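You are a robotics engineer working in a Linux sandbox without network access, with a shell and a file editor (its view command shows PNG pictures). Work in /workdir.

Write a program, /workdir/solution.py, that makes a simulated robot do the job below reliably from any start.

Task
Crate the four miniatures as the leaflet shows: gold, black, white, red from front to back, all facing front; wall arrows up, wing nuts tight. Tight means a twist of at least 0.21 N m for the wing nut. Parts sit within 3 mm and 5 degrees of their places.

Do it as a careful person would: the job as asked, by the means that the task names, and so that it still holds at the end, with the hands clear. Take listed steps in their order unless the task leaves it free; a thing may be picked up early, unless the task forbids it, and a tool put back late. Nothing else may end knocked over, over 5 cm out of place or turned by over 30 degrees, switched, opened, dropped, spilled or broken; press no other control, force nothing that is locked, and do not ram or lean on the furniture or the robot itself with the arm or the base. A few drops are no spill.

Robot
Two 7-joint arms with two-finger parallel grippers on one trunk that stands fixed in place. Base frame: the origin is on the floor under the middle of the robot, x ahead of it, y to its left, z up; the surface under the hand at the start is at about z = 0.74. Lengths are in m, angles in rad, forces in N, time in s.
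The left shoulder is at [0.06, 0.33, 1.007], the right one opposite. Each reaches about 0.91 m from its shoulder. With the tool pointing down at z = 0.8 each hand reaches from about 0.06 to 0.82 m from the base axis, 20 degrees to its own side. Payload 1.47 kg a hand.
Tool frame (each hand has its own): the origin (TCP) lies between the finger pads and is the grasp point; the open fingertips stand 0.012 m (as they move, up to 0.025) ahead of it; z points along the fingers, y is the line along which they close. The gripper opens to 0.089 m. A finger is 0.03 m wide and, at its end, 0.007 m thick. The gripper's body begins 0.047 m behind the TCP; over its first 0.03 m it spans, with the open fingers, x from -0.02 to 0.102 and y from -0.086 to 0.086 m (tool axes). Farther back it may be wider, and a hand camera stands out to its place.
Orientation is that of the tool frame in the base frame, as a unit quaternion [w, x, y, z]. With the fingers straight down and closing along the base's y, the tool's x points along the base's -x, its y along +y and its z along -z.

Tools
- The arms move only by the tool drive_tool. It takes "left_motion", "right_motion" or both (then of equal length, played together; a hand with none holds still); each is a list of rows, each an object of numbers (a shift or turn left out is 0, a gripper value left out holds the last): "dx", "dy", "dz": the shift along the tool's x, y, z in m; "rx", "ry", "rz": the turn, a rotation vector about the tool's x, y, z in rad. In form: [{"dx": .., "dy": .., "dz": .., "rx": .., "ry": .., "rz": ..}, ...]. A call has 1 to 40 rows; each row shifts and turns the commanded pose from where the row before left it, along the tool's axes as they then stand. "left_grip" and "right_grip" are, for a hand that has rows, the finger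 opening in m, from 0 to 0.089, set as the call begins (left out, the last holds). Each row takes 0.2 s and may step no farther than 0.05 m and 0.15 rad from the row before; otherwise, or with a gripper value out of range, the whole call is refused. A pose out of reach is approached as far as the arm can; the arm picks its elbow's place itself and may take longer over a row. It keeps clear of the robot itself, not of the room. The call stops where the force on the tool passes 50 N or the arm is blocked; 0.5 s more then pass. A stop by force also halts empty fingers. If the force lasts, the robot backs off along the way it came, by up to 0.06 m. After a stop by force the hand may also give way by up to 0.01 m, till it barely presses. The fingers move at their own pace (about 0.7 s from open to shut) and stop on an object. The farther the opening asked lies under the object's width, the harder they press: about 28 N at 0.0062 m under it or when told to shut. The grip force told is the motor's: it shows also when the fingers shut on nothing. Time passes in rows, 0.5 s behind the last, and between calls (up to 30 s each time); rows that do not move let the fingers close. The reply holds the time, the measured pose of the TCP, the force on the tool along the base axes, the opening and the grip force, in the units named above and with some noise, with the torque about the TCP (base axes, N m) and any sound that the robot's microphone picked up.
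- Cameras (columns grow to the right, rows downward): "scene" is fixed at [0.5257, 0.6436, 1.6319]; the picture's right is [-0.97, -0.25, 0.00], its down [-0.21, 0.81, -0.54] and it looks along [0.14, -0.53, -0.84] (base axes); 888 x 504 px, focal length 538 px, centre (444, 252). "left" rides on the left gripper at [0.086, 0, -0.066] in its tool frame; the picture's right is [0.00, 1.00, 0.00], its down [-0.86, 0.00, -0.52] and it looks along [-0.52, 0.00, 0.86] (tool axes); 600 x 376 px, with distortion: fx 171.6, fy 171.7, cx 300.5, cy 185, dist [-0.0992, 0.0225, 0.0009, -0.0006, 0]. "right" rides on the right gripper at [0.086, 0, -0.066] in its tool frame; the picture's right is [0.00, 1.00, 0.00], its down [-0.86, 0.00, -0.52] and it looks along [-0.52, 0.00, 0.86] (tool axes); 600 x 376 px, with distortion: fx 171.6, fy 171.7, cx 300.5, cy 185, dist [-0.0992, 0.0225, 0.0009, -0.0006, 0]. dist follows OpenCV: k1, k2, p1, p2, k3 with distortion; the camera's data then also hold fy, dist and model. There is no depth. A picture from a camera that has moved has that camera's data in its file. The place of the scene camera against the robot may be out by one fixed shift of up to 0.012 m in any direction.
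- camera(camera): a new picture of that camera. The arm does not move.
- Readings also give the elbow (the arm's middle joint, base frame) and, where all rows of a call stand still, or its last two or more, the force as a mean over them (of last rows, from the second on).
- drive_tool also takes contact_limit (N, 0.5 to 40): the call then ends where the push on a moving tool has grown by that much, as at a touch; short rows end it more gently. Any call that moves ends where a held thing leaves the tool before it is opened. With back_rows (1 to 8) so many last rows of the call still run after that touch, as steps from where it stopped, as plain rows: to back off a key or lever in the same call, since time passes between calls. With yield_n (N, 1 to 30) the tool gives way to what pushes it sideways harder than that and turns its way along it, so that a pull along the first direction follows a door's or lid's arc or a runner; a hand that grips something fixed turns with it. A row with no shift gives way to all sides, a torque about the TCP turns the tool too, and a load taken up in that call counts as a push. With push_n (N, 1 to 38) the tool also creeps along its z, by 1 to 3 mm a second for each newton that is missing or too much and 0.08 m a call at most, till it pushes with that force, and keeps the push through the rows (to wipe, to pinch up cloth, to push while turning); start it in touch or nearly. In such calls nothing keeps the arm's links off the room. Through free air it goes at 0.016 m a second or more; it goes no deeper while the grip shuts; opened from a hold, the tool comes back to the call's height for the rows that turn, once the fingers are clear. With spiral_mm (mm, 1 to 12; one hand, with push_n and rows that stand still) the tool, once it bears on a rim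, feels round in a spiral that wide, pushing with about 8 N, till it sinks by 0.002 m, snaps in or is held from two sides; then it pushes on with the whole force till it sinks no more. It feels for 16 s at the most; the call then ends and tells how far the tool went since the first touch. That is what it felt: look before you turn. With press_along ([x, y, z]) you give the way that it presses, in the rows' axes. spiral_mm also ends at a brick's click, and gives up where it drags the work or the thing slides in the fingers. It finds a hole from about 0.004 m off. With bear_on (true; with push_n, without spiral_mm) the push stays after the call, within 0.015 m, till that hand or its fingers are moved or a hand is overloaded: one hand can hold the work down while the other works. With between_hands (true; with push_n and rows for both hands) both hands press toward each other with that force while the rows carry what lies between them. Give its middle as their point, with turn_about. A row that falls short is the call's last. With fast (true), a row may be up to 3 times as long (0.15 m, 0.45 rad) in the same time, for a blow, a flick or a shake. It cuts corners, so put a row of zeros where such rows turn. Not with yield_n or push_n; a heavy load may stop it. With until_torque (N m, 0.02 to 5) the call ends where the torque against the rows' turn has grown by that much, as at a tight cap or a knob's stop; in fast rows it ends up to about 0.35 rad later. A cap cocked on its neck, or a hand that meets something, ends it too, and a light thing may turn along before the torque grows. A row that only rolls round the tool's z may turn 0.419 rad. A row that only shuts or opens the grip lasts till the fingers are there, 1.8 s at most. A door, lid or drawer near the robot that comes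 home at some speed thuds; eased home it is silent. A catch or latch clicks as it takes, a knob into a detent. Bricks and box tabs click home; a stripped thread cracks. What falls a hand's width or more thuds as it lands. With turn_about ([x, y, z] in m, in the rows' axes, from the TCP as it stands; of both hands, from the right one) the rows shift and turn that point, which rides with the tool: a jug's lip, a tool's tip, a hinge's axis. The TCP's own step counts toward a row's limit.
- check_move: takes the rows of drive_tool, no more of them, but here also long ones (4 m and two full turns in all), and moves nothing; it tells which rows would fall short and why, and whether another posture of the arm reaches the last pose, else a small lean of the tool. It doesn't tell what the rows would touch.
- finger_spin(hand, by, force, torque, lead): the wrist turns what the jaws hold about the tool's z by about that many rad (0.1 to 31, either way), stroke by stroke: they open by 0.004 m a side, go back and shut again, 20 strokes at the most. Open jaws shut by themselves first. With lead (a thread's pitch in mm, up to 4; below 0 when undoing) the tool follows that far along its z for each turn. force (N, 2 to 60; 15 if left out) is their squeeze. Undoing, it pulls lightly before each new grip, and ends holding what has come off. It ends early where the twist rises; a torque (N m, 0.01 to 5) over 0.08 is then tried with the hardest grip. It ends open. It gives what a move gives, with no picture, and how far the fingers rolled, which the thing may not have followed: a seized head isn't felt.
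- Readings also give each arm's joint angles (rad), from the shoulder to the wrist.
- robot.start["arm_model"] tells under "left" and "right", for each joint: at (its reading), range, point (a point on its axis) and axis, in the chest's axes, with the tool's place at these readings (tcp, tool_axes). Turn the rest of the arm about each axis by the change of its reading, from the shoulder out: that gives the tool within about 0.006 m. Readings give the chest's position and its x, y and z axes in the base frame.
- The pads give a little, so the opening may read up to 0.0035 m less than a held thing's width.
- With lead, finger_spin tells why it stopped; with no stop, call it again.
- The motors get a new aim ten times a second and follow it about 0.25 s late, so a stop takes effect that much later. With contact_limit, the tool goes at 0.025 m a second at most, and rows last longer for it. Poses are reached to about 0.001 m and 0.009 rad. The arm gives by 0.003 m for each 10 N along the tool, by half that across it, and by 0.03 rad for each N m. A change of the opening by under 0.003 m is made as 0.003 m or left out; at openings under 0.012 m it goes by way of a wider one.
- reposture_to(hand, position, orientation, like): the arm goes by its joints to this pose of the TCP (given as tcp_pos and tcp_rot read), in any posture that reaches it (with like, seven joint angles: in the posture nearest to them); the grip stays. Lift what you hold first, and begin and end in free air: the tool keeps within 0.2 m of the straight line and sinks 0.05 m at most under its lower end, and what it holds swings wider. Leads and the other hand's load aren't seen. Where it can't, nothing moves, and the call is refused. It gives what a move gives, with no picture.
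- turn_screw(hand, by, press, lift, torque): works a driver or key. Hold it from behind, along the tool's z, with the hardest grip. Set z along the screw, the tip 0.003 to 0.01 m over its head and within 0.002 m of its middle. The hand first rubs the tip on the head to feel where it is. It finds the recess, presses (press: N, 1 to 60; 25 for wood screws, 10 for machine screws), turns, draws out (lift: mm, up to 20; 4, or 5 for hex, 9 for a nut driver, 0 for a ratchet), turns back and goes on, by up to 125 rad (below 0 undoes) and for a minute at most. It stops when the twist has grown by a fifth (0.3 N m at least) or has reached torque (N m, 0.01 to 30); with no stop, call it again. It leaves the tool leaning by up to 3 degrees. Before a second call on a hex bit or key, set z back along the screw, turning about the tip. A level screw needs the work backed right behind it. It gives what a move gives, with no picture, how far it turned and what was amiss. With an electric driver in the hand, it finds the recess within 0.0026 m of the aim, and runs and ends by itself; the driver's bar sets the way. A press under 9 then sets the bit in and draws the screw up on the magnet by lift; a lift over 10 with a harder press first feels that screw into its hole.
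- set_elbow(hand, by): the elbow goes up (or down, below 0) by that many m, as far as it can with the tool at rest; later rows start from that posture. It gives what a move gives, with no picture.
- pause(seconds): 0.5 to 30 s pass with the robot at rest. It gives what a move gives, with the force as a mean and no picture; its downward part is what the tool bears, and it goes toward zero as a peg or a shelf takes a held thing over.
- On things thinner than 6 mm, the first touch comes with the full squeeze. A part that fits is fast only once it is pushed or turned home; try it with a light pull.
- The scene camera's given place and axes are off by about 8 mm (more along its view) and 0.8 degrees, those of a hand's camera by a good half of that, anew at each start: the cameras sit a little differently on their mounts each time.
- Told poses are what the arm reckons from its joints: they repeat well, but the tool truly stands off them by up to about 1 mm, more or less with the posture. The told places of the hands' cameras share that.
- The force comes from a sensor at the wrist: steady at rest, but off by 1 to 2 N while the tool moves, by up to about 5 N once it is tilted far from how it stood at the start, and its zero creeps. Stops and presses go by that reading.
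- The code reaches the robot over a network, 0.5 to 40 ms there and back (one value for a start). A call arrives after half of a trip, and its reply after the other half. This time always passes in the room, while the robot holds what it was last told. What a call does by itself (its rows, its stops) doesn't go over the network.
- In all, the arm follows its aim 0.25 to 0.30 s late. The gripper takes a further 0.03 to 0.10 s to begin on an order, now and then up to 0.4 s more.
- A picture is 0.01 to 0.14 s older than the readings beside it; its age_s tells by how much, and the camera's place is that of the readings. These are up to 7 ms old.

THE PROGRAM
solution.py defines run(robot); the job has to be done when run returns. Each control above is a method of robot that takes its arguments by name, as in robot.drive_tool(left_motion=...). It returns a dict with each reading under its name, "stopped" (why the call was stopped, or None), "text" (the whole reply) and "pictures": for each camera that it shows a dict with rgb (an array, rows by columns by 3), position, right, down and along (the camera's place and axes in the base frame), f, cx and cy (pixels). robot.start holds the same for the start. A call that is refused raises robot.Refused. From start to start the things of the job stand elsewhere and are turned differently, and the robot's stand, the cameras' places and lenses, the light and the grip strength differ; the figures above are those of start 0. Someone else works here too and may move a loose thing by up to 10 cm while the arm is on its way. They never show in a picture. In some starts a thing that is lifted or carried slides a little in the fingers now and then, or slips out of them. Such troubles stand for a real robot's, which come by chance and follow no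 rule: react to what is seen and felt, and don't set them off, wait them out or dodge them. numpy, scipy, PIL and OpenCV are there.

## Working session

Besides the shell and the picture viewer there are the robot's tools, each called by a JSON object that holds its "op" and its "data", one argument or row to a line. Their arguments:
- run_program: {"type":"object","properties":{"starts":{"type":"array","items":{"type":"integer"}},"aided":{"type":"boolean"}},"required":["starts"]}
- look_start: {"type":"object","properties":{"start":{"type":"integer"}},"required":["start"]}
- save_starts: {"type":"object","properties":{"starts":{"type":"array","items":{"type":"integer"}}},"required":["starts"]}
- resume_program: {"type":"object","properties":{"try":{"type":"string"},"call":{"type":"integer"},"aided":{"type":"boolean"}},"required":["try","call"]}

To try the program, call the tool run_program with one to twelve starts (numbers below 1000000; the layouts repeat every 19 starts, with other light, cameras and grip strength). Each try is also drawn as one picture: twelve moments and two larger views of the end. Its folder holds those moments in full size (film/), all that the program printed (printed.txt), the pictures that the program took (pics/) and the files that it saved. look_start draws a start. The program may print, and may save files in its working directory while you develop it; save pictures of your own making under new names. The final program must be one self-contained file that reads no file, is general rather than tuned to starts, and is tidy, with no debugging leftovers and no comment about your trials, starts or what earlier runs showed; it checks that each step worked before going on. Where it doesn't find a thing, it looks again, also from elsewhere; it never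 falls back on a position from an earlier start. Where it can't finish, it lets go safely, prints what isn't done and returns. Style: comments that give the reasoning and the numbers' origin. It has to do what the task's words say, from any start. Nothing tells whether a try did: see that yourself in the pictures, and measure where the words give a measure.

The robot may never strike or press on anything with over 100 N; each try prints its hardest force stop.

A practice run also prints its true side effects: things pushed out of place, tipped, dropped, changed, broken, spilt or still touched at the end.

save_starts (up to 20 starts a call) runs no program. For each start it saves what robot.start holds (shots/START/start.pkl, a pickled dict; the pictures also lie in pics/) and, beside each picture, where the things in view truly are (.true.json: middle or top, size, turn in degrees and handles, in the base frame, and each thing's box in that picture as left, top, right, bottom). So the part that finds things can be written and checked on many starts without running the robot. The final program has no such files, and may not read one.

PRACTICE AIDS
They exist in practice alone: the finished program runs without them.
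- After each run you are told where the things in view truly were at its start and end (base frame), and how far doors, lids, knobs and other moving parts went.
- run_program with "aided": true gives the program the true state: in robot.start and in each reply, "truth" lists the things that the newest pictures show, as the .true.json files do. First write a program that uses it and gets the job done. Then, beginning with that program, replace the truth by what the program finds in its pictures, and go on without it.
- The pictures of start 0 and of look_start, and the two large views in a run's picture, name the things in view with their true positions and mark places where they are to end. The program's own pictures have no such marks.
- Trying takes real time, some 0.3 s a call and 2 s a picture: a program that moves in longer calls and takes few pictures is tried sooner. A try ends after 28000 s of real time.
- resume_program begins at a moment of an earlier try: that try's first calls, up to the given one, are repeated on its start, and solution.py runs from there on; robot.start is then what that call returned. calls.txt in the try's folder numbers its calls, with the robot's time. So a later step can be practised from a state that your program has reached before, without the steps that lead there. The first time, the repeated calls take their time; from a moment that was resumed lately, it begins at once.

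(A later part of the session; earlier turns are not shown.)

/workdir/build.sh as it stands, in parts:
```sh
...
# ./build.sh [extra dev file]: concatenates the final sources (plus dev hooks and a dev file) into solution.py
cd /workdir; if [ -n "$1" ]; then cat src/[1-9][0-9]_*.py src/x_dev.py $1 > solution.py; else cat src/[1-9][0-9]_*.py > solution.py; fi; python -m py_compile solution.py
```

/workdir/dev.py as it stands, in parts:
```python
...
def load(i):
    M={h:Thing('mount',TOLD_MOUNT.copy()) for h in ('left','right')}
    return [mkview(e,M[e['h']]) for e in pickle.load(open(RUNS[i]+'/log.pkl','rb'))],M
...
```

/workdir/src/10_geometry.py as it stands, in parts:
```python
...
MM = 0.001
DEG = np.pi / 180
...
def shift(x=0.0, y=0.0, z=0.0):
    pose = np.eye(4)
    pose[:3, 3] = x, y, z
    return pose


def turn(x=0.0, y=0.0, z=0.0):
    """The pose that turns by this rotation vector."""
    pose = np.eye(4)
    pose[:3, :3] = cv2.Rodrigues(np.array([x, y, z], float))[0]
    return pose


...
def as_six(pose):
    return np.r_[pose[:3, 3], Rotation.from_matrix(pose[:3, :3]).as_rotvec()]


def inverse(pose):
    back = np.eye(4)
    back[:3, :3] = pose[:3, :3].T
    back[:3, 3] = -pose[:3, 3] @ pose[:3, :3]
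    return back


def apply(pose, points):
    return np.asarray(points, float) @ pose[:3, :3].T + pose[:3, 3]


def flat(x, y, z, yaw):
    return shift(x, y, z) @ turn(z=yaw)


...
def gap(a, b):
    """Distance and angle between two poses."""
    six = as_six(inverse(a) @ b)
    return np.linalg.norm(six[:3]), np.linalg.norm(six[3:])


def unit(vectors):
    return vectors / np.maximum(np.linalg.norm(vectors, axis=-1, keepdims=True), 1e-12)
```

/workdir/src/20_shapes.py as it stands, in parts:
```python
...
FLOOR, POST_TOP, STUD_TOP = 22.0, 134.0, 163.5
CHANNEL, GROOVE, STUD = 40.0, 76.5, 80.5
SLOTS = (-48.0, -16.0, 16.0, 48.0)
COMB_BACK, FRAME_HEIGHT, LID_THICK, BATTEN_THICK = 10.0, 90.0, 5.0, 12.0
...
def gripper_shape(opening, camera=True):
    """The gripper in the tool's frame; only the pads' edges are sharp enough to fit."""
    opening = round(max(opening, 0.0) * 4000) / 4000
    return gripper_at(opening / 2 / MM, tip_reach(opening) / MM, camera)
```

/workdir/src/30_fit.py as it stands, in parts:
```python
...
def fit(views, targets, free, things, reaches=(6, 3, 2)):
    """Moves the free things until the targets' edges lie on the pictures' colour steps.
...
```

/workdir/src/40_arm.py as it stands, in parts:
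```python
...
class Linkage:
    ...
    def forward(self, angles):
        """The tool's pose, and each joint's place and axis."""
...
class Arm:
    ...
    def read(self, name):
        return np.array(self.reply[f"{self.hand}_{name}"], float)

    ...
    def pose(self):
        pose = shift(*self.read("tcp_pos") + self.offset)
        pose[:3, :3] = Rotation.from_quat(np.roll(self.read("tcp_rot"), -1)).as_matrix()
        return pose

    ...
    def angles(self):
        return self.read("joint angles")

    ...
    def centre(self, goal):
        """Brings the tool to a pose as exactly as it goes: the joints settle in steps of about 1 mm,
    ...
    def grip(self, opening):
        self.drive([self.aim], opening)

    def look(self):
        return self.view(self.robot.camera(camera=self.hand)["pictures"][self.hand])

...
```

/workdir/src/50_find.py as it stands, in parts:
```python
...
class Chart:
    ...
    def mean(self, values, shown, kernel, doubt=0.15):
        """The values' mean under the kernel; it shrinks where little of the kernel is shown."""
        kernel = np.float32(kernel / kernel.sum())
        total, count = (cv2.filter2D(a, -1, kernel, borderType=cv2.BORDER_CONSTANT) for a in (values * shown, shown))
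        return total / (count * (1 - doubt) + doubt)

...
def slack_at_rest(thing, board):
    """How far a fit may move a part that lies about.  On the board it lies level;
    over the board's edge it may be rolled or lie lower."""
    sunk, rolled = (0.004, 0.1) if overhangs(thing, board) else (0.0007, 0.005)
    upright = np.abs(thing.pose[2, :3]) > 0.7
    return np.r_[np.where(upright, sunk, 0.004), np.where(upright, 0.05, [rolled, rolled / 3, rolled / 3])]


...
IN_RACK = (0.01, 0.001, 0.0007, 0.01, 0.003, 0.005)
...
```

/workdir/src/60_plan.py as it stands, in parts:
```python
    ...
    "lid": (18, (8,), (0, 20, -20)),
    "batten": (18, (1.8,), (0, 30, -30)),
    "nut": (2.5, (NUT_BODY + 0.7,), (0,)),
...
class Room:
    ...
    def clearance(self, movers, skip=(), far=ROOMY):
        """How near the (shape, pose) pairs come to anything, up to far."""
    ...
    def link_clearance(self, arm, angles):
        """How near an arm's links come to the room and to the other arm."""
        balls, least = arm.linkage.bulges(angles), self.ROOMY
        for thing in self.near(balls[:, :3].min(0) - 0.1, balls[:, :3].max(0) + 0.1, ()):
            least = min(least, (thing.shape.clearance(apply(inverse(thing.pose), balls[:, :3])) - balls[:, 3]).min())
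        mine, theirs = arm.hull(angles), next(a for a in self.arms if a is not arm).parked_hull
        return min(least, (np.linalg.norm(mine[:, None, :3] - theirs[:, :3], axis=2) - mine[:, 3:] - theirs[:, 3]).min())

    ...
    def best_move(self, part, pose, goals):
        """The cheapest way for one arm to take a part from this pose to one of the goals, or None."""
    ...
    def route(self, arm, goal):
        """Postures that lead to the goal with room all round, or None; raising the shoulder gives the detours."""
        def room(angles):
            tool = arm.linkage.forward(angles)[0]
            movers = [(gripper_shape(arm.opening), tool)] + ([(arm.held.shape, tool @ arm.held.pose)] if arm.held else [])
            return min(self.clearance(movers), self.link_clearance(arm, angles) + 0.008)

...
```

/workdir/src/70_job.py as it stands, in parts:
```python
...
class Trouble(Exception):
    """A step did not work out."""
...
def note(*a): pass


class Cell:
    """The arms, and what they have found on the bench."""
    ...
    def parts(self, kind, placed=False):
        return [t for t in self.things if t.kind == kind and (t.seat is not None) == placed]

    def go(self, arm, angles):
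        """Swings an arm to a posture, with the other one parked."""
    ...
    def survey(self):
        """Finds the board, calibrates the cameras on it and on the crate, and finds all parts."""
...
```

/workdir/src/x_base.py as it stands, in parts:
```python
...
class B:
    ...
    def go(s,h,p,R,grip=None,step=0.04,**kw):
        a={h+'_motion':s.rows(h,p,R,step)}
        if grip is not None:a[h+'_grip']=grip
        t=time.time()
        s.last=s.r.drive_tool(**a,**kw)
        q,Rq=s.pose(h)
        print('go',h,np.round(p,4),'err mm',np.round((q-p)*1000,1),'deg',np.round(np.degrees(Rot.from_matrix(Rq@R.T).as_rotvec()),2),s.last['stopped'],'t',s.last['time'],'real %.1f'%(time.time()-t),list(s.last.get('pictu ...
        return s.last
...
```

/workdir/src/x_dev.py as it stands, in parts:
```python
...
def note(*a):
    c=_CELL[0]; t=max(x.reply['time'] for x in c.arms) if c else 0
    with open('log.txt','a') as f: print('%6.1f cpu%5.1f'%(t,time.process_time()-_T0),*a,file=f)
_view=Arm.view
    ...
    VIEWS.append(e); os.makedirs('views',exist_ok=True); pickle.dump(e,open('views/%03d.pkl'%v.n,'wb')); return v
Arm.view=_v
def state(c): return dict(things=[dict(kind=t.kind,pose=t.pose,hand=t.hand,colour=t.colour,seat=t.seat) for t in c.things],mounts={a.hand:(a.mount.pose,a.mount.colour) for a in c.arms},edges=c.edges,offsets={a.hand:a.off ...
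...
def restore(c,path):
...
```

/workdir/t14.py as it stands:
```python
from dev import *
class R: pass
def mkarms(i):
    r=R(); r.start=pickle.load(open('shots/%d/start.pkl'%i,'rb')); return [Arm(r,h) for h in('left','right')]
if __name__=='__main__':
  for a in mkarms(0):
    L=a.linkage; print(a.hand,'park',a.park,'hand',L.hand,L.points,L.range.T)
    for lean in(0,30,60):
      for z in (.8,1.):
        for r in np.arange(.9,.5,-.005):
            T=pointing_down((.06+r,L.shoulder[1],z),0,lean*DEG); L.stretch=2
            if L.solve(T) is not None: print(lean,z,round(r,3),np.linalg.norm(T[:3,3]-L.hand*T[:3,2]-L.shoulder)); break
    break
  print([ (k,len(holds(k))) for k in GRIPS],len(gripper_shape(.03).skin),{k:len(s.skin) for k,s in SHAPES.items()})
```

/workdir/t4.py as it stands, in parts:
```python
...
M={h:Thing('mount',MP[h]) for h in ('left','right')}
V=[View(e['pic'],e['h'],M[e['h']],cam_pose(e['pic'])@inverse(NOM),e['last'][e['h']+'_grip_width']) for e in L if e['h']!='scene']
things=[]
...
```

{"op": "run_program", "data": {
  "starts": [0,3,9,12,15,8]
}}

```text
start 0: the program ran to its end; ended at 47 s after 31 calls; force stops 0; side effects: none; picture: runs/012_start0/film.png
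truly, at the start (base frame, m): gold framed miniature middle [0.617, 0.22, 0.794], turned -90.0 degrees; crate wall middle [0.697, 0.385, 0.805], turned -90.0 degrees; black framed miniature middle [0.457, 0.22, 0.794], turned -90.0 degrees; crate wall middle [0.617, 0.385, 0.805], turned -90.0 degrees; white framed miniature middle [0.697, 0.22, 0.794], turned -90.0 degrees; crate wall middle [0.537, 0.385, 0.805], turned -90.0 degrees; red framed miniature middle [0.537, 0.22, 0.794], turned -90.0 degrees; crate wall middle [0.457, 0.385, 0.805], turned -90.0 degrees; black foam comb middle [0.492, -0.1, 0.762], turned -90.0 degrees; blue foam comb middle [0.657, -0.1, 0.761], turned -90.0 degrees; lid batten middle [0.499, 0.035, 0.755], turned 0.0 degrees; black foam comb middle [0.428, -0.275, 0.762], turned -7.0 degrees; blue foam comb middle [0.657, -0.158, 0.761], turned -90.0 degrees; lid batten middle [0.408, 0.026, 0.754], turned 14.0 degrees; crate lid middle [0.656, -0.368, 0.763], turned 90.0 degrees; wing nut middle [0.599, -0.244, 0.756], turned 169.0 degrees
truly, at the end (base frame, m): gold framed miniature middle [0.617, 0.22, 0.794], turned -90.0 degrees; crate wall middle [0.697, 0.385, 0.805], turned -90.0 degrees; black framed miniature middle [0.457, 0.22, 0.794], turned -90.0 degrees; crate wall middle [0.617, 0.385, 0.805], turned -90.0 degrees; white framed miniature middle [0.697, 0.22, 0.794], turned -90.0 degrees; crate wall middle [0.537, 0.385, 0.805], turned -90.0 degrees; red framed miniature middle [0.537, 0.22, 0.794], turned -90.0 degrees; crate wall middle [0.457, 0.385, 0.805], turned -90.0 degrees; black foam comb middle [0.492, -0.1, 0.762], turned -90.0 degrees; blue foam comb middle [0.657, -0.1, 0.761], turned -90.0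 degrees; lid batten middle [0.499, 0.035, 0.755], turned 0.0 degrees; black foam comb middle [0.428, -0.275, 0.762], turned -7.0 degrees; blue foam comb middle [0.657, -0.158, 0.761], turned -90.0 degrees; lid batten middle [0.408, 0.026, 0.754], turned 14.0 degrees; crate lid middle [0.656, -0.368, 0.763], turned 90.0 degrees; wing nut middle [0.599, -0.244, 0.756], turned 169.0 degrees

start 3: the program ran to its end; ended at 46 s after 31 calls; force stops 0; side effects: none; picture: runs/012_start3/film.png
truly, at the start (base frame, m): gold framed miniature middle [0.467, 0.17, 0.794], turned -90.0 degrees; crate wall middle [0.547, 0.335, 0.805], turned -90.0 degrees; black framed miniature middle [0.307, 0.17, 0.794], turned -90.0 degrees; crate wall middle [0.467, 0.335, 0.805], turned -90.0 degrees; white framed miniature middle [0.547, 0.17, 0.794], turned -90.0 degrees; crate wall middle [0.387, 0.335, 0.805], turned -90.0 degrees; red framed miniature middle [0.387, 0.17, 0.794], turned -90.0 degrees; crate wall middle [0.307, 0.335, 0.805], turned -90.0 degrees; black foam comb middle [0.342, -0.15, 0.762], turned -90.0 degrees; blue foam comb middle [0.507, -0.15, 0.761], turned -90.0 degrees; lid batten middle [0.349, -0.015, 0.755], turned 0.0 degrees; black foam comb middle [0.265, -0.362, 0.762], turned -166.0 degrees; blue foam comb middle [0.507, -0.208, 0.761], turned -90.0 degrees; lid batten middle [0.297, -0.015, 0.755], turned 0.0 degrees; crate lid middle [0.487, -0.345, 0.763], turned -90.0 degrees; wing nut middle [0.431, -0.471, 0.747], turned -83.0 degrees
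truly, at the end (base frame, m): gold framed miniature middle [0.467, 0.17, 0.794], turned -90.0 degrees; crate wall middle [0.547, 0.335, 0.805], turned -90.0 degrees; black framed miniature middle [0.307, 0.17, 0.794], turned -90.0 degrees; crate wall middle [0.467, 0.335, 0.805], turned -90.0 degrees; white framed miniature middle [0.547, 0.17, 0.794], turned -90.0 degrees; crate wall middle [0.387, 0.335, 0.805], turned -90.0 degrees; red framed miniature middle [0.387, 0.17, 0.794], turned -90.0 degrees; crate wall middle [0.307, 0.335, 0.805], turned -90.0 degrees; black foam comb middle [0.342, -0.15, 0.762], turned -90.0 degrees; blue foam comb middle [0.507, -0.15, 0.761], turned -90.0 degrees; lid batten middle [0.349, -0.015, 0.755], turned 0.0 degrees; black foam comb middle [0.265, -0.362, 0.762], turned -166.0 degrees; blue foam comb middle [0.507, -0.208, 0.761], turned -90.0 degrees; lid batten middle [0.297, -0.015, 0.755], turned 0.0 degrees; crate lid middle [0.487, -0.345, 0.763], turned -90.0 degrees; wing nut middle [0.431, -0.471, 0.747], turned -83.0 degrees

start 9: the program ran to its end; ended at 47 s after 31 calls; force stops 0; side effects: none; picture: runs/012_start9/film.png
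truly, at the start (base frame, m): gold framed miniature middle [0.667, 0.27, 0.794], turned -90.0 degrees; crate wall middle [0.747, 0.435, 0.805], turned -90.0 degrees; black framed miniature middle [0.507, 0.27, 0.794], turned -90.0 degrees; crate wall middle [0.667, 0.435, 0.805], turned -90.0 degrees; white framed miniature middle [0.747, 0.27, 0.794], turned -90.0 degrees; crate wall middle [0.587, 0.435, 0.805], turned -90.0 degrees; red framed miniature middle [0.587, 0.27, 0.794], turned -90.0 degrees; crate wall middle [0.507, 0.435, 0.805], turned -90.0 degrees; black foam comb middle [0.542, -0.05, 0.762], turned -90.0 degrees; blue foam comb middle [0.707, -0.05, 0.761], turned -90.0 degrees; lid batten middle [0.54, 0.101, 0.755], turned 166.0 degrees; black foam comb middle [0.542, -0.108, 0.762], turned -90.0 degrees; blue foam comb middle [0.501, -0.321, 0.761], turned 17.0 degrees; lid batten middle [0.475, 0.075, 0.755], turned -1.0 degrees; crate lid middle [0.782, -0.266, 0.763], turned -149.0 degrees; wing nut middle [0.575, -0.176, 0.756], turned 94.0 degrees
truly, at the end (base frame, m): gold framed miniature middle [0.667, 0.27, 0.794], turned -90.0 degrees; crate wall middle [0.747, 0.435, 0.805], turned -90.0 degrees; black framed miniature middle [0.507, 0.27, 0.794], turned -90.0 degrees; crate wall middle [0.667, 0.435, 0.805], turned -90.0 degrees; white framed miniature middle [0.747, 0.27, 0.794], turned -90.0 degrees; crate wall middle [0.587, 0.435, 0.805], turned -90.0 degrees; red framed miniature middle [0.587, 0.27, 0.794], turned -90.0 degrees; crate wall middle [0.507, 0.435, 0.805], turned -90.0 degrees; black foam comb middle [0.542, -0.05, 0.762], turned -90.0 degrees; blue foam comb middle [0.707, -0.05, 0.761], turned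 -90.0 degrees; lid batten middle [0.54, 0.101, 0.755], turned 166.0 degrees; black foam comb middle [0.542, -0.108, 0.762], turned -90.0 degrees; blue foam comb middle [0.501, -0.321, 0.761], turned 17.0 degrees; lid batten middle [0.475, 0.075, 0.755], turned -1.0 degrees; crate lid middle [0.782, -0.266, 0.763], turned -149.0 degrees; wing nut middle [0.575, -0.176, 0.756], turned 94.0 degrees

start 12: the program ran to its end; ended at 70 s after 39 calls; force stops 0; side effects: none; picture: runs/012_start12/film.png
truly, at the start (base frame, m): gold framed miniature middle [0.567, 0.17, 0.794], turned -90.0 degrees; crate wall middle [0.647, 0.335, 0.805], turned -90.0 degrees; black framed miniature middle [0.407, 0.17, 0.794], turned -90.0 degrees; crate wall middle [0.567, 0.335, 0.805], turned -90.0 degrees; white framed miniature middle [0.647, 0.17, 0.794], turned -90.0 degrees; crate wall middle [0.487, 0.335, 0.805], turned -90.0 degrees; red framed miniature middle [0.487, 0.17, 0.794], turned -90.0 degrees; crate wall middle [0.407, 0.335, 0.805], turned -90.0 degrees; black foam comb middle [0.442, -0.15, 0.762], turned -90.0 degrees; blue foam comb middle [0.607, -0.15, 0.761], turned -90.0 degrees; lid batten middle [0.449, -0.015, 0.755], turned 0.0 degrees; black foam comb middle [0.442, -0.208, 0.762], turned -90.0 degrees; blue foam comb middle [0.607, -0.208, 0.761], turned -90.0 degrees; lid batten middle [0.397, -0.015, 0.755], turned 0.0 degrees; crate lid middle [0.587, -0.345, 0.763], turned -90.0 degrees; wing nut middle [0.456, -0.365, 0.756], turned 10.0 degrees
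truly, at the end (base frame, m): gold framed miniature middle [0.567, 0.17, 0.794], turned -90.0 degrees; crate wall middle [0.647, 0.335, 0.805], turned -90.0 degrees; black framed miniature middle [0.407, 0.17, 0.794], turned -90.0 degrees; crate wall middle [0.567, 0.335, 0.805], turned -90.0 degrees; white framed miniature middle [0.647, 0.17, 0.794], turned -90.0 degrees; crate wall middle [0.487, 0.335, 0.805], turned -90.0 degrees; red framed miniature middle [0.487, 0.17, 0.794], turned -90.0 degrees; crate wall middle [0.407, 0.335, 0.805], turned -90.0 degrees; black foam comb middle [0.442, -0.15, 0.762], turned -90.0 degrees; blue foam comb middle [0.607, -0.15, 0.761], turned -90.0 degrees; lid batten middle [0.449, -0.015, 0.755], turned 0.0 degrees; black foam comb middle [0.442, -0.208, 0.762], turned -90.0 degrees; blue foam comb middle [0.607, -0.208, 0.761], turned -90.0 degrees; lid batten middle [0.397, -0.015, 0.755], turned 0.0 degrees; crate lid middle [0.587, -0.345, 0.763], turned -90.0 degrees; wing nut middle [0.456, -0.365, 0.756], turned 10.0 degrees

start 15: the program ran to its end; ended at 48 s after 31 calls; force stops 0; side effects: none; picture: runs/012_start15/film.png
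truly, at the start (base frame, m): gold framed miniature middle [0.567, 0.27, 0.794], turned -90.0 degrees; crate wall middle [0.647, 0.435, 0.805], turned -90.0 degrees; black framed miniature middle [0.407, 0.27, 0.794], turned -90.0 degrees; crate wall middle [0.567, 0.435, 0.805], turned -90.0 degrees; white framed miniature middle [0.647, 0.27, 0.794], turned -90.0 degrees; crate wall middle [0.487, 0.435, 0.805], turned -90.0 degrees; red framed miniature middle [0.487, 0.27, 0.794], turned -90.0 degrees; crate wall middle [0.407, 0.435, 0.805], turned -90.0 degrees; black foam comb middle [0.442, -0.05, 0.762], turned -90.0 degrees; blue foam comb middle [0.656, -0.059, 0.761], turned -93.0 degrees; lid batten middle [0.471, 0.097, 0.755], turned 179.0 degrees; black foam comb middle [0.331, -0.143, 0.753], turned 8.0 degrees; blue foam comb middle [0.607, -0.108, 0.761], turned -90.0 degrees; lid batten middle [0.397, 0.085, 0.755], turned 0.0 degrees; crate lid middle [0.637, -0.244, 0.763], turned 16.0 degrees; wing nut middle [0.441, -0.199, 0.756], turned -151.0 degrees
truly, at the end (base frame, m): gold framed miniature middle [0.567, 0.27, 0.794], turned -90.0 degrees; crate wall middle [0.647, 0.435, 0.805], turned -90.0 degrees; black framed miniature middle [0.407, 0.27, 0.794], turned -90.0 degrees; crate wall middle [0.567, 0.435, 0.805], turned -90.0 degrees; white framed miniature middle [0.647, 0.27, 0.794], turned -90.0 degrees; crate wall middle [0.487, 0.435, 0.805], turned -90.0 degrees; red framed miniature middle [0.487, 0.27, 0.794], turned -90.0 degrees; crate wall middle [0.407, 0.435, 0.805], turned -90.0 degrees; black foam comb middle [0.442, -0.05, 0.762], turned -90.0 degrees; blue foam comb middle [0.656, -0.059, 0.761], turned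 -93.0 degrees; lid batten middle [0.471, 0.097, 0.755], turned 179.0 degrees; black foam comb middle [0.331, -0.143, 0.753], turned 8.0 degrees; blue foam comb middle [0.607, -0.108, 0.761], turned -90.0 degrees; lid batten middle [0.397, 0.085, 0.755], turned 0.0 degrees; crate lid middle [0.637, -0.244, 0.763], turned 16.0 degrees; wing nut middle [0.441, -0.199, 0.756], turned -151.0 degrees

start 8: the program ran to its end; ended at 46 s after 31 calls; force stops 0; side effects: none; picture: runs/012_start8/film.png
truly, at the start (base frame, m): gold framed miniature middle [0.467, 0.22, 0.794], turned -90.0 degrees; crate wall middle [0.547, 0.385, 0.805], turned -90.0 degrees; black framed miniature middle [0.307, 0.22, 0.794], turned -90.0 degrees; crate wall middle [0.467, 0.385, 0.805], turned -90.0 degrees; white framed miniature middle [0.547, 0.22, 0.794], turned -90.0 degrees; crate wall middle [0.387, 0.385, 0.805], turned -90.0 degrees; red framed miniature middle [0.387, 0.22, 0.794], turned -90.0 degrees; crate wall middle [0.307, 0.385, 0.805], turned -90.0 degrees; black foam comb middle [0.342, -0.1, 0.762], turned -90.0 degrees; blue foam comb middle [0.507, -0.1, 0.761], turned -90.0 degrees; lid batten middle [0.349, 0.035, 0.755], turned 0.0 degrees; black foam comb middle [0.342, -0.158, 0.762], turned -90.0 degrees; blue foam comb middle [0.5, -0.177, 0.761], turned 94.0 degrees; lid batten middle [0.275, 0.224, 0.755], turned -179.0 degrees; crate lid middle [0.492, -0.326, 0.763], turned -102.0 degrees; wing nut middle [0.331, -0.426, 0.747], turned 81.0 degrees
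truly, at the end (base frame, m): gold framed miniature middle [0.467, 0.22, 0.794], turned -90.0 degrees; crate wall middle [0.547, 0.385, 0.805], turned -90.0 degrees; black framed miniature middle [0.307, 0.22, 0.794], turned -90.0 degrees; crate wall middle [0.467, 0.385, 0.805], turned -90.0 degrees; white framed miniature middle [0.547, 0.22, 0.794], turned -90.0 degrees; crate wall middle [0.387, 0.385, 0.805], turned -90.0 degrees; red framed miniature middle [0.387, 0.22, 0.794], turned -90.0 degrees; crate wall middle [0.307, 0.385, 0.805], turned -90.0 degrees; black foam comb middle [0.342, -0.1, 0.762], turned -90.0 degrees; blue foam comb middle [0.507, -0.1, 0.761], turned -90.0 degrees; lid batten middle [0.349, 0.035, 0.755], turned 0.0 degrees; black foam comb middle [0.342, -0.158, 0.762], turned -90.0 degrees; blue foam comb middle [0.5, -0.177, 0.761], turned 94.0 degrees; lid batten middle [0.275, 0.224, 0.755], turned -179.0 degrees; crate lid middle [0.492, -0.326, 0.763], turned -102.0 degrees; wing nut middle [0.331, -0.426, 0.747], turned 81.0 degrees
```

```bash
cd /workdir && for d in runs/012_*; do echo $d; grep -v -E "miniature [a-z]+ 0|wall None" $d/log.txt | sed -e "s/array//g" -e "s/('board.*'crate'/../" | cut -c1-420 | tail -12; done
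```

```text
runs/012_start0
  11.6 cpu  1.1 crate 0.6315178 [ 54.    -4.     0.     0.     0.   -69.81]
  33.5 cpu  6.3 calibrated [0.72 0.71 0.71 0.57 0.53 0.54 0.56 0.55 0.57 0.66 0.7  0.72] [([-0.48, -0.57,  5.31,  5.96, -1.2 ,  1.53]), ([-5.03, -2.19, -6.8 , -8.25,  2.33, -7.27])]
  46.7 cpu 14.6 missing {'lid': 0, 'blue comb': 0, 'black comb': 0, 'batten': 0, 'nut': 0}
  46.7 cpu 18.9 refined [([-0.73, -0.84,  5.62,  4.76, -0.26,  1.72]), ([-5.24, -2.19, -6.7 , -8.47,  3.  , -7.89])]
  46.7 cpu 18.9 done [.., [635, 35, 829]), ('lid', [656, -368, 763]), ('blue comb', [657, -100, 760]), ('blue comb', [657, -158, 760]), ('black comb', [492, -100, 761]), ('black comb', [428, -275, 761]), ('batten', [499, 35, 754]), ('batten', [408, 26, 753]), ('nut', [518, -429, 746]), ('nut', [599, -244, 755]), ('nut', [594, -215, 755]), ('nut', [496, -320, 755])]
runs/012_start12
  12.4 cpu  1.0 crate 0.58001053 [ 50.     4.     0.     0.     0.   -69.81]
  37.0 cpu  6.1 calibrated [0.69 0.8  0.62 0.66 0.68 0.62 0.58 0.6  0.64 0.6  0.66 0.63] [([ 1.1 ,  1.67,  3.99, -1.24,  0.68,  6.91]), ([ 1.06, -1.54,  1.59, 11.84,  1.7 , -3.05])]
  50.0 cpu 15.0 missing {'lid': 0, 'blue comb': 0, 'black comb': 0, 'batten': 0, 'nut': 1}
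  69.6 cpu 18.0 missing {'lid': 0, 'blue comb': 0, 'black comb': 0, 'batten': 0, 'nut': 0}
  69.6 cpu 22.4 refined [([ 1.16,  1.85,  3.76, -0.77,  0.51,  7.17]), ([ 1.12, -2.06,  1.89, 10.25,  1.49, -2.31])]
  69.6 cpu 22.4 done [.., [585, -14, 829]), ('lid', [587, -345, 762]), ('blue comb', [607, -150, 759]), ('blue comb', [607, -208, 759]), ('black comb', [442, -208, 760]), ('black comb', [442, -150, 760]), ('batten', [397, -15, 753]), ('batten', [449, -15, 752]), ('nut', [531, -460, 745]), ('nut', [456, -365, 754]), ('nut', [425, -310, 754]), ('nut', [427, -420, 757])]
runs/012_start15
  11.4 cpu  1.0 crate 0.5941865 [54.  0.  0.  0.  0.  0.]
  34.5 cpu  6.2 calibrated [0.75 0.82 0.7  0.69 0.69 0.65 0.65 0.68 0.67 0.68 0.68 0.68] [([4.11, 1.43, 0.7 , 7.07, 0.89, 0.32]), ([ 2.74, -0.96, -1.71,  6.91, -2.52,  0.95])]
  47.9 cpu 17.7 missing {'lid': 0, 'blue comb': 0, 'black comb': 0, 'batten': 0, 'nut': 0}
  47.9 cpu 22.1 refined [([3.96, 1.27, 0.68, 6.69, 1.39, 0.54]), ([ 2.63, -1.17, -1.74,  6.22, -2.05,  1.15])]
  47.9 cpu 22.1 done [.., [584, 86, 830]), ('lid', [637, -243, 762]), ('blue comb', [655, -58, 760]), ('blue comb', [607, -107, 760]), ('black comb', [441, -49, 761]), ('black comb', [330, -143, 752]), ('batten', [396, 86, 754]), ('batten', [470, 98, 754]), ('nut', [484, -253, 755]), ('nut', [441, -198, 755]), ('nut', [440, -301, 754]), ('nut', [499, -324, 755])]
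runs/012_start3
  11.5 cpu  1.1 crate 0.5999628 [58.  0.  0.  0.  0.  0.]
  33.7 cpu  6.3 calibrated [0.75 0.79 0.73 0.66 0.65 0.63 0.7  0.65 0.72 0.69 0.67 0.71] [([ 0.71, -0.13, -2.78, -4.95, -0.51,  3.94]), ([-2.02, -1.2 , -4.54, -4.72,  8.2 ,  0.33])]
  46.3 cpu 15.0 missing {'lid': 0, 'blue comb': 0, 'black comb': 0, 'batten': 0, 'nut': 0}
  46.3 cpu 19.2 refined [([ 0.42, -0.33, -2.9 , -5.61,  0.59,  4.42]), ([-2.02, -1.36, -4.39, -5.5 ,  8.19,  1.16])]
  46.3 cpu 19.2 done [.., [485, -16, 829]), ('lid', [487, -346, 763]), ('blue comb', [507, -151, 759]), ('blue comb', [507, -209, 759]), ('black comb', [342, -151, 760]), ('black comb', [265, -362, 760]), ('batten', [297, -15, 753]), ('batten', [349, -15, 753]), ('nut', [387, -491, 746]), ('nut', [429, -472, 746]), ('nut', [362, -391, 755]), ('nut', [328, -321, 757])]
runs/012_start8
  11.5 cpu  1.0 crate 0.59546125 [54.  0.  0.  0.  0.  0.]
  33.9 cpu  6.2 calibrated [0.78 0.82 0.64 0.73 0.71 0.68 0.72 0.68 0.74 0.66 0.64 0.65] [([  1.22,  -5.78,  -6.79, -10.88,  -0.7 ,  -0.83]), ([0.26, 2.28, 3.45, 8.98, 6.11, 2.31])]
  46.3 cpu 15.5 missing {'lid': 0, 'blue comb': 0, 'black comb': 0, 'batten': 0, 'nut': 0}
  46.3 cpu 20.0 refined [([  1.22,  -5.71,  -6.97, -10.67,  -0.72,  -0.61]), ([0.17, 2.07, 3.51, 8.03, 6.5 , 2.69])]
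  46.3 cpu 20.0 done [.., [485, 35, 830]), ('lid', [492, -325, 763]), ('blue comb', [507, -100, 760]), ('blue comb', [500, -177, 760]), ('black comb', [342, -100, 761]), ('black comb', [342, -158, 761]), ('batten', [349, 35, 753]), ('batten', [275, 225, 753]), ('nut', [330, -427, 746]), ('nut', [348, -242, 755]), ('nut', [364, -331, 755]), ('nut', [327, -319, 757])]
runs/012_start9
  12.8 cpu  1.1 crate 0.6059206 [ 54.     0.     0.     0.     0.   -69.81]
  35.1 cpu  6.2 calibrated [0.72 0.67 0.73 0.71 0.71 0.67 0.7  0.7  0.7  0.67 0.68 0.72] [([-3.01, -1.88, -2.72,  5.88, -6.18,  2.85]), ([ 0.41, -3.1 , -3.51, -5.74, -6.53,  3.9 ])]
  47.0 cpu 16.2 missing {'lid': 0, 'blue comb': 0, 'black comb': 0, 'batten': 0, 'nut': 0}
  47.0 cpu 20.6 refined [([-3.11, -1.86, -3.05,  5.8 , -5.83,  2.96]), ([ 0.24, -2.87, -3.93, -4.12, -6.29,  2.25])]
  47.0 cpu 20.7 done [.., [685, 86, 828]), ('lid', [782, -264, 760]), ('blue comb', [707, -49, 758]), ('blue comb', [501, -320, 758]), ('black comb', [542, -107, 759]), ('black comb', [542, -49, 759]), ('batten', [475, 77, 751]), ('batten', [540, 102, 752]), ('nut', [635, -371, 746]), ('nut', [599, -363, 744]), ('nut', [574, -176, 754]), ('nut', [563, -249, 755])]
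```

```bash
cd /workdir
cat > src/80_pack.py <<'E'


# ------------------------------------------------------------------ handling parts

# How far over its seat each kind of part first meets what guides it, in mm.
ENTRY = {"black comb": 5, "miniature": 16, "blue comb": 14, "wall": POST_TOP - FLOOR,
         "lid": STUD_TOP - POST_TOP, "batten": STUD_TOP - POST_TOP - LID_THICK,
         "nut": STUD_TOP - POST_TOP - LID_THICK - BATTEN_THICK}
# How far a fit may move the crate between two looks, a part in its seat, and one in the fingers.
NUDGED = (0.003, 0.003, 0.002, 0.004, 0.004, 0.02)
SEATED = (0.002, 0.002, 0.002, 0.02, 0.02, 0.02)
GRIPPED = (0.003, 0.0004, 0.002, 0.01, 0.03, 0.005)
# Aims (mm) for a part that catches on the rim of its seat; the errors of sight stay under 1.5 mm.
FEELS = [(0, 0), (0, 0)] + [(r * np.cos(a), r * np.sin(a)) for r in (0.8, 1.5) for a in np.arange(6) * 2.4 + r]


class Handler(Cell):
    """Takes parts up and sets them down."""

    def misplaced(self, part, seat):
        """How far a part's middle is from that of a seat (crate's frame), and the angle between them."""
        middle = shift(*part.shape.bounds.mean(0))
        return gap(self.crate.pose @ seat @ middle, part.pose @ middle)

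    def follow_crate(self, views, also=()):
        """Measures the crate anew, with the packed parts that are named."""
        packed = [t for t in self.things if t.seat is not None]
        before = self.crate.pose
        for reaches in ((5, 3, 2), (14, 9, 5, 3, 2)):
            self.crate.pose = before
            (support, count), = fit(views, [self.crate], {self.crate: NUDGED}, self.things, reaches)
            if support > 0.45:
                break
        note('   crate', '%.2f %d' % (support, count), as_six(inverse(before) @ self.crate.pose) * 1000, 'views', [v.n for v in views])
        if support < 0.45 or count < 60:
            self.crate.pose = before
            return False
        for part in packed:
            part.pose = self.crate.pose @ part.seat
        for part in also:
            before = part.pose
            (support, count), = fit(views, [part], {part: SEATED}, self.things, (4, 2, 2))
            part.pose = part.pose if support > 0.4 and count > 30 else before
            part.seat = inverse(self.crate.pose) @ part.pose
            note('   ', part.kind, '%.2f %d' % (support, count), as_six(part.seat) * 1000)
        return True

    def check_hold(self, arm, hold, views):
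        """Measures how the part sits in the fingers.  The pads fix it across; it can slide and swing between them."""
        part = arm.held
        if abs(arm.opening - hold.width + MM) > 3.2 * MM:
            raise Trouble(f"the {part.kind} is not in the fingers")
        across = abs(hold.pose[1, 1]) > 0.5
        slack = np.array(GRIPPED)[[0, 1, 2, 3, 4, 5] if across else [1, 0, 2, 4, 3, 5]]
        (support, count), = fit(views, [part], {part: slack}, self.things, (8, 5, 3, 2))
        note('   held', '%.2f %d' % (support, count), as_six(hold.pose @ part.pose) * 1000, 'width %.1f' % (arm.opening * 1000))
        return support

    def confirm(self, part, views):
        """Measures a part anew where it lies.  False if it isn't there."""
        before = part.pose
        slack = (IN_RACK if part.kind in ("miniature", "wall") else slack_at_rest(part, self.board)) if part.seat is None else SEATED
        (support, count), = fit(views, [part], {part: slack}, self.things, (8, 5, 3, 2))
        note('   confirm', '%.2f %d' % (support, count), as_six(inverse(before) @ part.pose) * 1000, 'views', [v.n for v in views])
        if support < 0.35:
            part.pose = before
        return support >= 0.35

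    def pick(self, part, move):
        arm, hold, way = move.arm, move.hold, move.source
        arm.grip(way.opening)
        self.go(arm, way.angles)
        # A last look from 60 mm up, in case someone has moved the part.
        arm.move(*way.poses[:2:-1])
        if not self.confirm(part, [arm.look()]):
            arm.move(*way.poses[3:])
            raise Trouble(f"the {part.kind} is not where it was")
        tool = part.pose @ hold.pose
        arm.move(shift(z=0.04) @ tool)
        arm.move(shift(z=0.006) @ tool, step=5 * MM, contact_limit=6) and arm.move(tool, step=1.5 * MM, contact_limit=4)
        note('   down', as_six(inverse(tool) @ arm.pose) * 1000, arm.read('contact_force'), arm.reply['stopped'], 'q3 %.2f' % arm.angles[2])
        if arm.pose[2, 3] > tool[2, 3] + 3 * MM:
            arm.move(shift(z=0.04) @ arm.pose, *way.poses[3:])
            raise Trouble(f"the fingers met something at the {part.kind}")
        arm.grip(0)
        note('   shut %.1f' % (arm.opening * 1000), arm.read('contact_force'), arm.read('gripper_force'))
        if abs(arm.opening - hold.width + MM) > 3.2 * MM:
            arm.grip(way.opening)
            arm.move(shift(z=0.04) @ arm.pose, *way.poses[3:])
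            raise Trouble(f"the fingers missed the {part.kind}")
        arm.held, part.hand, part.pose, part.seat = part, arm.hand, inverse(hold.pose), None
        arm.move(shift(z=0.025) @ arm.aim, step=6 * MM) and arm.move(*way.poses[3:], step=0.015)
        self.check_hold(arm, hold, [arm.look()])

    def release(self, arm, way):
        part = arm.held
        part.pose, part.hand, arm.held = arm.pose @ part.pose, None, None
        arm.grip(way.opening)
        note('   open', arm.read('contact_force'))
        arm.move(shift(z=0.02) @ arm.aim, step=5 * MM)

    def lower(self, arm, tool, entry):
        """Lowers the tool by feel to a pose and a little beyond.  Returns how far above the pose it ended.
        A stop takes effect 0.25 s late, so the rows are short wherever a touch is likely."""
        legs = [(entry - 3 * MM, MM), (3 * MM, 4 * MM)] if entry > 0.01 else []
        for height, step in legs + [(-4 * MM, MM)]:
            if not arm.move(shift(z=height) @ tool, step=step, contact_limit=5):
                break
        note('   lowered', as_six(arm.pose @ inverse(tool))[3:] * 1000, (arm.pose[:3, 3] - tool[:3, 3]) * 1000, arm.read('contact_force'), arm.read('moment'), arm.reply['stopped'], 'q3 %.2f' % arm.angles[2])
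        return arm.pose[2, 3] - tool[2, 3]

    def set_down(self, part, move):
        arm, way = move.arm, move.target
        self.go(arm, way.angles)
        arm.move(*way.poses[:1:-1])
        self.check_hold(arm, move.hold, [arm.look()])
        tool = move.goal @ inverse(part.pose)
        arm.move(shift(z=5 * MM) @ tool, step=0.01)
        self.lower(arm, tool, 0)
        self.release(arm, way)
        arm.move(*way.poses[2:])

    def allowance(self, kind, seat):
        """The seat, moved as the parts under it have settled within their play."""
        if kind == "miniature":
            (y0, x0), (y1, x1) = sorted(tuple(t.seat[1::-1, 3]) for t in self.parts("black comb", True))
            return shift((x0 + x1) / 2) @ seat @ turn(z=-(x1 - x0) / (y1 - y0))
        if kind == "blue comb":
            tops = [apply(t.seat, [(-seat[1, 3], 0, FRAME_HEIGHT * MM)])[0, 0] for t in self.parts("miniature", True)]
            return shift(np.mean(tops)) @ seat
        return seat

    def insert(self, part, move, seat):
        """Sets the held part into a seat (crate's frame)."""
        arm, way, entry = move.arm, move.target, ENTRY[part.kind] * MM
        under = self.parts({"miniature": "black comb", "blue comb": "miniature"}.get(part.kind), True)
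        self.go(arm, way.angles)
        views = [arm.look()]
        if part.kind == "lid":      # it hides the crate, so look past its edge
            back = shift(*-0.05 * unit(arm.aim[:3, 0] * (1, 1, 0))) @ arm.aim
            arm.move(back)
            views.append(arm.look())
            arm.move(way.poses[-1])
        self.check_hold(arm, move.hold, views)
        self.follow_crate(views, under)
        for attempt, feel in enumerate(FEELS):
            def aim():
                return self.crate.pose @ shift(*np.array(feel) * MM) @ self.allowance(part.kind, seat) @ inverse(part.pose)

            above = [pose for pose in way.poses[::-1] if arm.aim[2, 3] > pose[2, 3] > aim()[2, 3] + entry + 0.03]
            arm.move(*above, shift(z=entry + 8 * MM) @ aim(), step=0.015)
            views = [arm.look()]
            self.check_hold(arm, move.hold, views)
            self.follow_crate(views, under)
            tool = arm.centre(shift(z=entry + 3 * MM) @ aim()) @ aim()
            if self.lower(arm, tool, entry) < min(3 * MM, 0.6 * entry):
                break
            arm.move(shift(z=tool[2, 3] + entry + 6 * MM - arm.aim[2, 3]) @ arm.aim, step=8 * MM)
        else:
            raise Trouble(f"the {part.kind} doesn't go in")
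        self.release(arm, way)
        arm.move(*way.poses[2:])
        part.seat = inverse(self.crate.pose) @ part.pose
        self.follow_crate([arm.look()], [part])
        distance, angle = self.misplaced(part, seat)
        note('   PLACED', part.kind, 'tries', attempt + 1, 'off %.1f mm %.1f deg' % (distance * 1000, angle / DEG))


def seat_at(x, y, z, yaw=0):
    return flat(x * MM, y * MM, z * MM, yaw * DEG)


# The leaflet's steps 2 to 8 as (kind, colour, seat); the front is the robot's side.
LEAFLET = ([("black comb", None, seat_at(0, CHANNEL * side, FLOOR)) for side in (1, -1)]
           + [("miniature", colour, seat_at(x, 0, FLOOR + COMB_BACK, -90))
              for colour, x in zip(("red", "white", "black", "gold"), SLOTS[::-1])]
           + [("blue comb", None, seat_at(0, CHANNEL * side, FLOOR + 2 * COMB_BACK + FRAME_HEIGHT - 24)) for side in (1, -1)]
           + [("wall", None, seat_at(GROOVE * x, GROOVE * y, FLOOR, 90 * x)) for x, y in ((1, 0), (0, -1), (0, 1), (-1, 0))]
           + [("lid", None, seat_at(0, 0, POST_TOP))]
           + [("batten", None, seat_at(0, STUD * side, POST_TOP + LID_THICK)) for side in (1, -1)]
           + [("nut", None, seat_at(STUD * x, STUD * y, POST_TOP + LID_THICK + BATTEN_THICK))
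              for x, y in ((-1, -1), (1, 1), (-1, 1), (1, -1))])


class Packer(Handler):
    def variants(self, kind, seat):
        """The poses that count as the same seat."""
        return [seat @ turn(z=yaw * DEG) for yaw in range(0, 360, {"miniature": 360, "nut": 30}.get(kind, 180))]

    def install(self, kind, colour, seat):
        seats = self.variants(kind, seat)
        options = []
        for part in self.parts(kind):
            if part.colour == colour:
                goals = [self.crate.pose @ s for s in seats]
                move = self.room.best_move(part, part.pose, goals)
                if move:
                    break
        else:
            raise Trouble(f"no way for a {kind}")
        note('MOVE', kind, colour, move.arm.hand, 'cost %.1f' % move.hold.cost, 'lean %d' % np.degrees(np.arccos(-move.hold.pose[2, 2])), 'open', move.source.opening, move.target.opening, len(move.source.poses), len(move.target.poses), 'from', part.middle * 1000)
        chosen = inverse(self.crate.pose) @ move.goal
        self.pick(part, move)
        self.insert(part, move, chosen)
E
cat > t15.py <<'E'
# offline planning test
from t14 import *
exec(open('src/x_dev.py').read().replace("with open('log.txt','a') as f: print(","print(").replace(",file=f)",")").replace("Arm.view=_v",""))
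def cell(i,path):
    r=R(); r.start=pickle.load(open('shots/%d/start.pkl'%i,'rb')); c=Packer(r); restore(c,path); return c
if __name__=='__main__':
  for i in map(int,sys.argv[1:]):
    c=cell(i,'runs/012_start%d/survey.pkl'%i); print('layout',i)
    for kind,colour,seat in LEAFLET[:-4]:
        t=time.time(); m=None
        for p in c.parts(kind):
            if p.colour==colour:
                m=c.room.best_move(p,p.pose,[c.crate.pose@s for s in c.variants(kind,seat)])
                if m: break
        p=p if m else [p for p in c.parts(kind) if p.colour==colour][0]
        if m:
            t1=time.time(); a=m.arm; a.reply=dict(a.reply); a.reply[a.hand+'_joint angles']=a.park; a.reply[a.hand+'_grip_width']=m.source.opening; r1=c.room.route(a,m.source.angles)
            a.reply[a.hand+'_joint angles']=m.source.angles; a.held=p; p.hand=a.hand; p.pose=inverse(m.hold.pose); r2=c.room.route(a,m.target.angles); a.held=None; p.hand=None
            print(' ',kind,m.arm.hand,'cost %.1f'%m.hold.cost,'lean %d'%np.degrees(np.arccos(-m.hold.pose[2,2])),'open',round(m.source.opening*1e3),round(m.target.opening*1e3),len(m.source.poses),len(m.target.poses),'routes',r1 and len(r1),r2 and len(r2),'%.1fs %.1fs'%(t1-t,time.time()-t1))
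        else: print(' ',kind,'NONE %.1fs'%(time.time()-t))
        p.pose=c.crate.pose@seat; p.seat=seat
E
python t15.py 12 3 0 9
```

```text
layout 12
  black comb left cost 0.0 lean 0 open 40 40 11 10 routes 1 1 0.2s 0.0s
  black comb left cost 0.0 lean 0 open 40 40 11 10 routes 1 1 0.2s 0.0s
  miniature right cost 0.0 lean 0 open 27 27 11 9 routes 1 1 0.2s 0.0s
  miniature left cost 0.0 lean 0 open 27 22 11 9 routes 1 1 0.2s 0.0s
  miniature right cost 0.0 lean 0 open 27 22 11 9 routes 1 1 0.4s 0.0s
  miniature left cost 0.0 lean 0 open 27 22 11 9 routes 1 1 0.2s 0.0s
  blue comb right cost 0.0 lean 0 open 40 40 11 6 routes 1 1 0.1s 0.0s
  blue comb right cost 0.0 lean 0 open 40 40 11 6 routes 1 1 0.0s 0.0s
  wall left cost 0.2 lean 10 open 19 19 8 11 routes 1 1 0.3s 0.0s
  wall left cost 1.2 lean 10 open 19 19 8 10 routes 1 1 0.4s 0.0s
  wall left cost 1.0 lean 0 open 19 19 8 10 routes 1 1 0.3s 0.0s
  wall left cost 0.0 lean 0 open 19 19 5 10 routes 1 2 0.1s 0.0s
  lid right cost 0.0 lean 0 open 32 32 5 5 routes 1 2 0.0s 0.0s
  batten right cost 0.0 lean 0 open 32 32 11 5 routes 1 1 0.2s 0.0s
  batten NONE 0.5s
layout 3
  black comb left cost 0.0 lean 0 open 40 40 11 10 routes 1 1 0.2s 0.0s
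  black comb left cost 0.2 lean 10 open 40 40 5 10 routes None None 0.1s 0.1s
  miniature left cost 0.0 lean 0 open 27 27 11 9 routes 1 1 0.2s 0.0s
  miniature left cost 0.0 lean 0 open 27 22 11 9 routes 1 1 0.3s 0.0s
  miniature left cost 0.0 lean 0 open 27 22 11 9 routes 1 1 0.4s 0.0s
  miniature left cost 0.0 lean 0 open 27 22 11 9 routes 1 1 0.4s 0.0s
  blue comb right cost 0.0 lean 0 open 40 40 11 6 routes 1 1 0.1s 0.0s
  blue comb right cost 0.0 lean 0 open 40 40 11 6 routes 1 1 0.1s 0.0s
  wall left cost 0.0 lean 0 open 19 19 8 10 routes 1 1 0.1s 0.0s
  wall left cost 1.0 lean 0 open 19 19 8 10 routes 1 1 0.3s 0.0s
  wall left cost 1.0 lean 0 open 19 19 8 10 routes 1 1 0.3s 0.0s
  wall left cost 0.0 lean 0 open 19 19 5 10 routes 1 2 0.1s 0.0s
  lid right cost 0.0 lean 0 open 32 32 5 5 routes 1 2 0.0s 0.0s
  batten right cost 0.0 lean 0 open 32 32 11 5 routes 1 1 0.2s 0.0s
  batten NONE 0.6s
layout 0
  black comb left cost 0.0 lean 0 open 40 40 11 10 routes 1 1 0.2s 0.0s
  black comb right cost 0.0 lean 0 open 40 40 5 10 routes 1 1 0.4s 0.0s
  miniature left cost 0.0 lean 0 open 27 27 11 10 routes 1 1 0.1s 0.0s
  miniature left cost 0.0 lean 0 open 27 22 11 10 routes None 1 0.3s 0.0s
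  miniature left cost 0.0 lean 0 open 27 22 11 9 routes 1 1 0.4s 0.0s
  miniature left cost 0.0 lean 0 open 27 22 11 9 routes 1 1 0.2s 0.0s
  blue comb right cost 0.2 lean 10 open 40 40 11 6 routes 1 1 0.2s 0.0s
  blue comb right cost 0.0 lean 0 open 40 40 11 6 routes 1 1 0.0s 0.0s
  wall left cost 2.2 lean 29 open 19 19 8 10 routes 1 1 0.6s 0.0s
  wall left cost 1.2 lean 10 open 19 19 8 10 routes 1 1 0.4s 0.0s
  wall left cost 1.0 lean 0 open 19 19 8 10 routes 1 1 0.3s 0.0s
  wall left cost 0.0 lean 0 open 19 19 5 10 routes 1 2 0.1s 0.0s
  lid right cost 0.0 lean 0 open 32 32 5 6 routes 1 2 0.0s 0.0s
  batten left cost 0.0 lean 0 open 32 32 5 5 routes 1 2 0.6s 0.0s
  batten NONE 0.6s
layout 9
  black comb left cost 0.0 lean 0 open 40 40 11 10 routes 1 1 0.1s 0.0s
  black comb left cost 0.0 lean 0 open 40 40 11 10 routes 1 1 0.2s 0.0s
  miniature left cost 0.2 lean 10 open 27 27 11 11 routes 1 1 0.1s 0.0s
  miniature left cost 0.0 lean 0 open 27 22 12 10 routes None 1 0.3s 0.0s
  miniature left cost 0.0 lean 0 open 27 22 11 9 routes 1 1 0.3s 0.0s
  miniature left cost 0.0 lean 0 open 27 22 11 9 routes 1 1 0.2s 0.0s
  blue comb left cost 0.2 lean 10 open 40 40 12 6 routes 1 1 0.1s 0.0s
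  blue comb right cost 0.2 lean 10 open 40 40 5 6 routes 1 1 0.1s 0.0s
  wall NONE 5.1s
  wall left cost 1.2 lean 10 open 19 19 8 10 routes 1 1 0.4s 0.0s
  wall left cost 1.0 lean 0 open 19 19 8 10 routes 1 1 0.3s 0.0s
  wall left cost 0.0 lean 0 open 19 19 6 10 routes 1 1 0.1s 0.0s
  lid right cost 0.9 lean 19 open 32 32 9 5 routes 1 2 0.0s 0.0s
  batten left cost 0.2 lean 10 open 32 32 11 5 routes 1 1 0.0s 0.0s
  batten right cost 0.2 lean 10 open 32 32 11 5 routes 1 1 0.1s 0.0s
```

```bash
cd /workdir && sed -i 's/"batten": (18, (1.8,), (0, 30, -30)),/"batten": (18, (1.8, 3.5), (0, 30, -30)),/' src/60_plan.py && cat > t16.py <<'E'
from t15 import *
c=cell(0,'runs/012_start0/survey.pkl')
for kind,colour,seat in LEAFLET[:4]:
    p=[p for p in c.parts(kind) if p.colour==colour][0]
    m=c.room.best_move(p,p.pose,[c.crate.pose@s for s in c.variants(kind,seat)])
    if colour=='white':
        a=m.arm; print(a.park,m.source.angles)
        for k in np.linspace(0,1,11):
            q=a.park+(m.source.angles-a.park)*k; T=a.linkage.forward(q)[0]
            print(T[:3,3],c.room.clearance([(gripper_shape(.027),T)])*1e3,c.room.link_clearance(a,q)*1e3)
    p.pose=c.crate.pose@seat; p.seat=seat
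E
python t16.py
```

```text
[-0.09 -0.52  0.    2.14  0.    1.52  0.61] [ 0.17  0.72  0.    0.79 -0.01  1.63 -1.39]
[0.38 0.36 1.1 ] 25.0 25.0
[0.42 0.35 1.11] 25.0 16.19303199780902
[0.45 0.35 1.12] 25.0 6.528692941056007
[0.49 0.34 1.13] 25.0 1.4171683921842468
[0.52 0.32 1.13] 25.0 0.877190744838434
[0.56 0.31 1.13] 25.0 4.857515058321487
[0.59 0.3  1.12] 25.0 13.237719819381203
[0.62 0.28 1.11] 25.0 25.0
[0.65 0.26 1.09] 25.0 25.0
[0.68 0.24 1.07] 25.0 25.0
[0.7  0.22 1.05] 25.0 25.0
```

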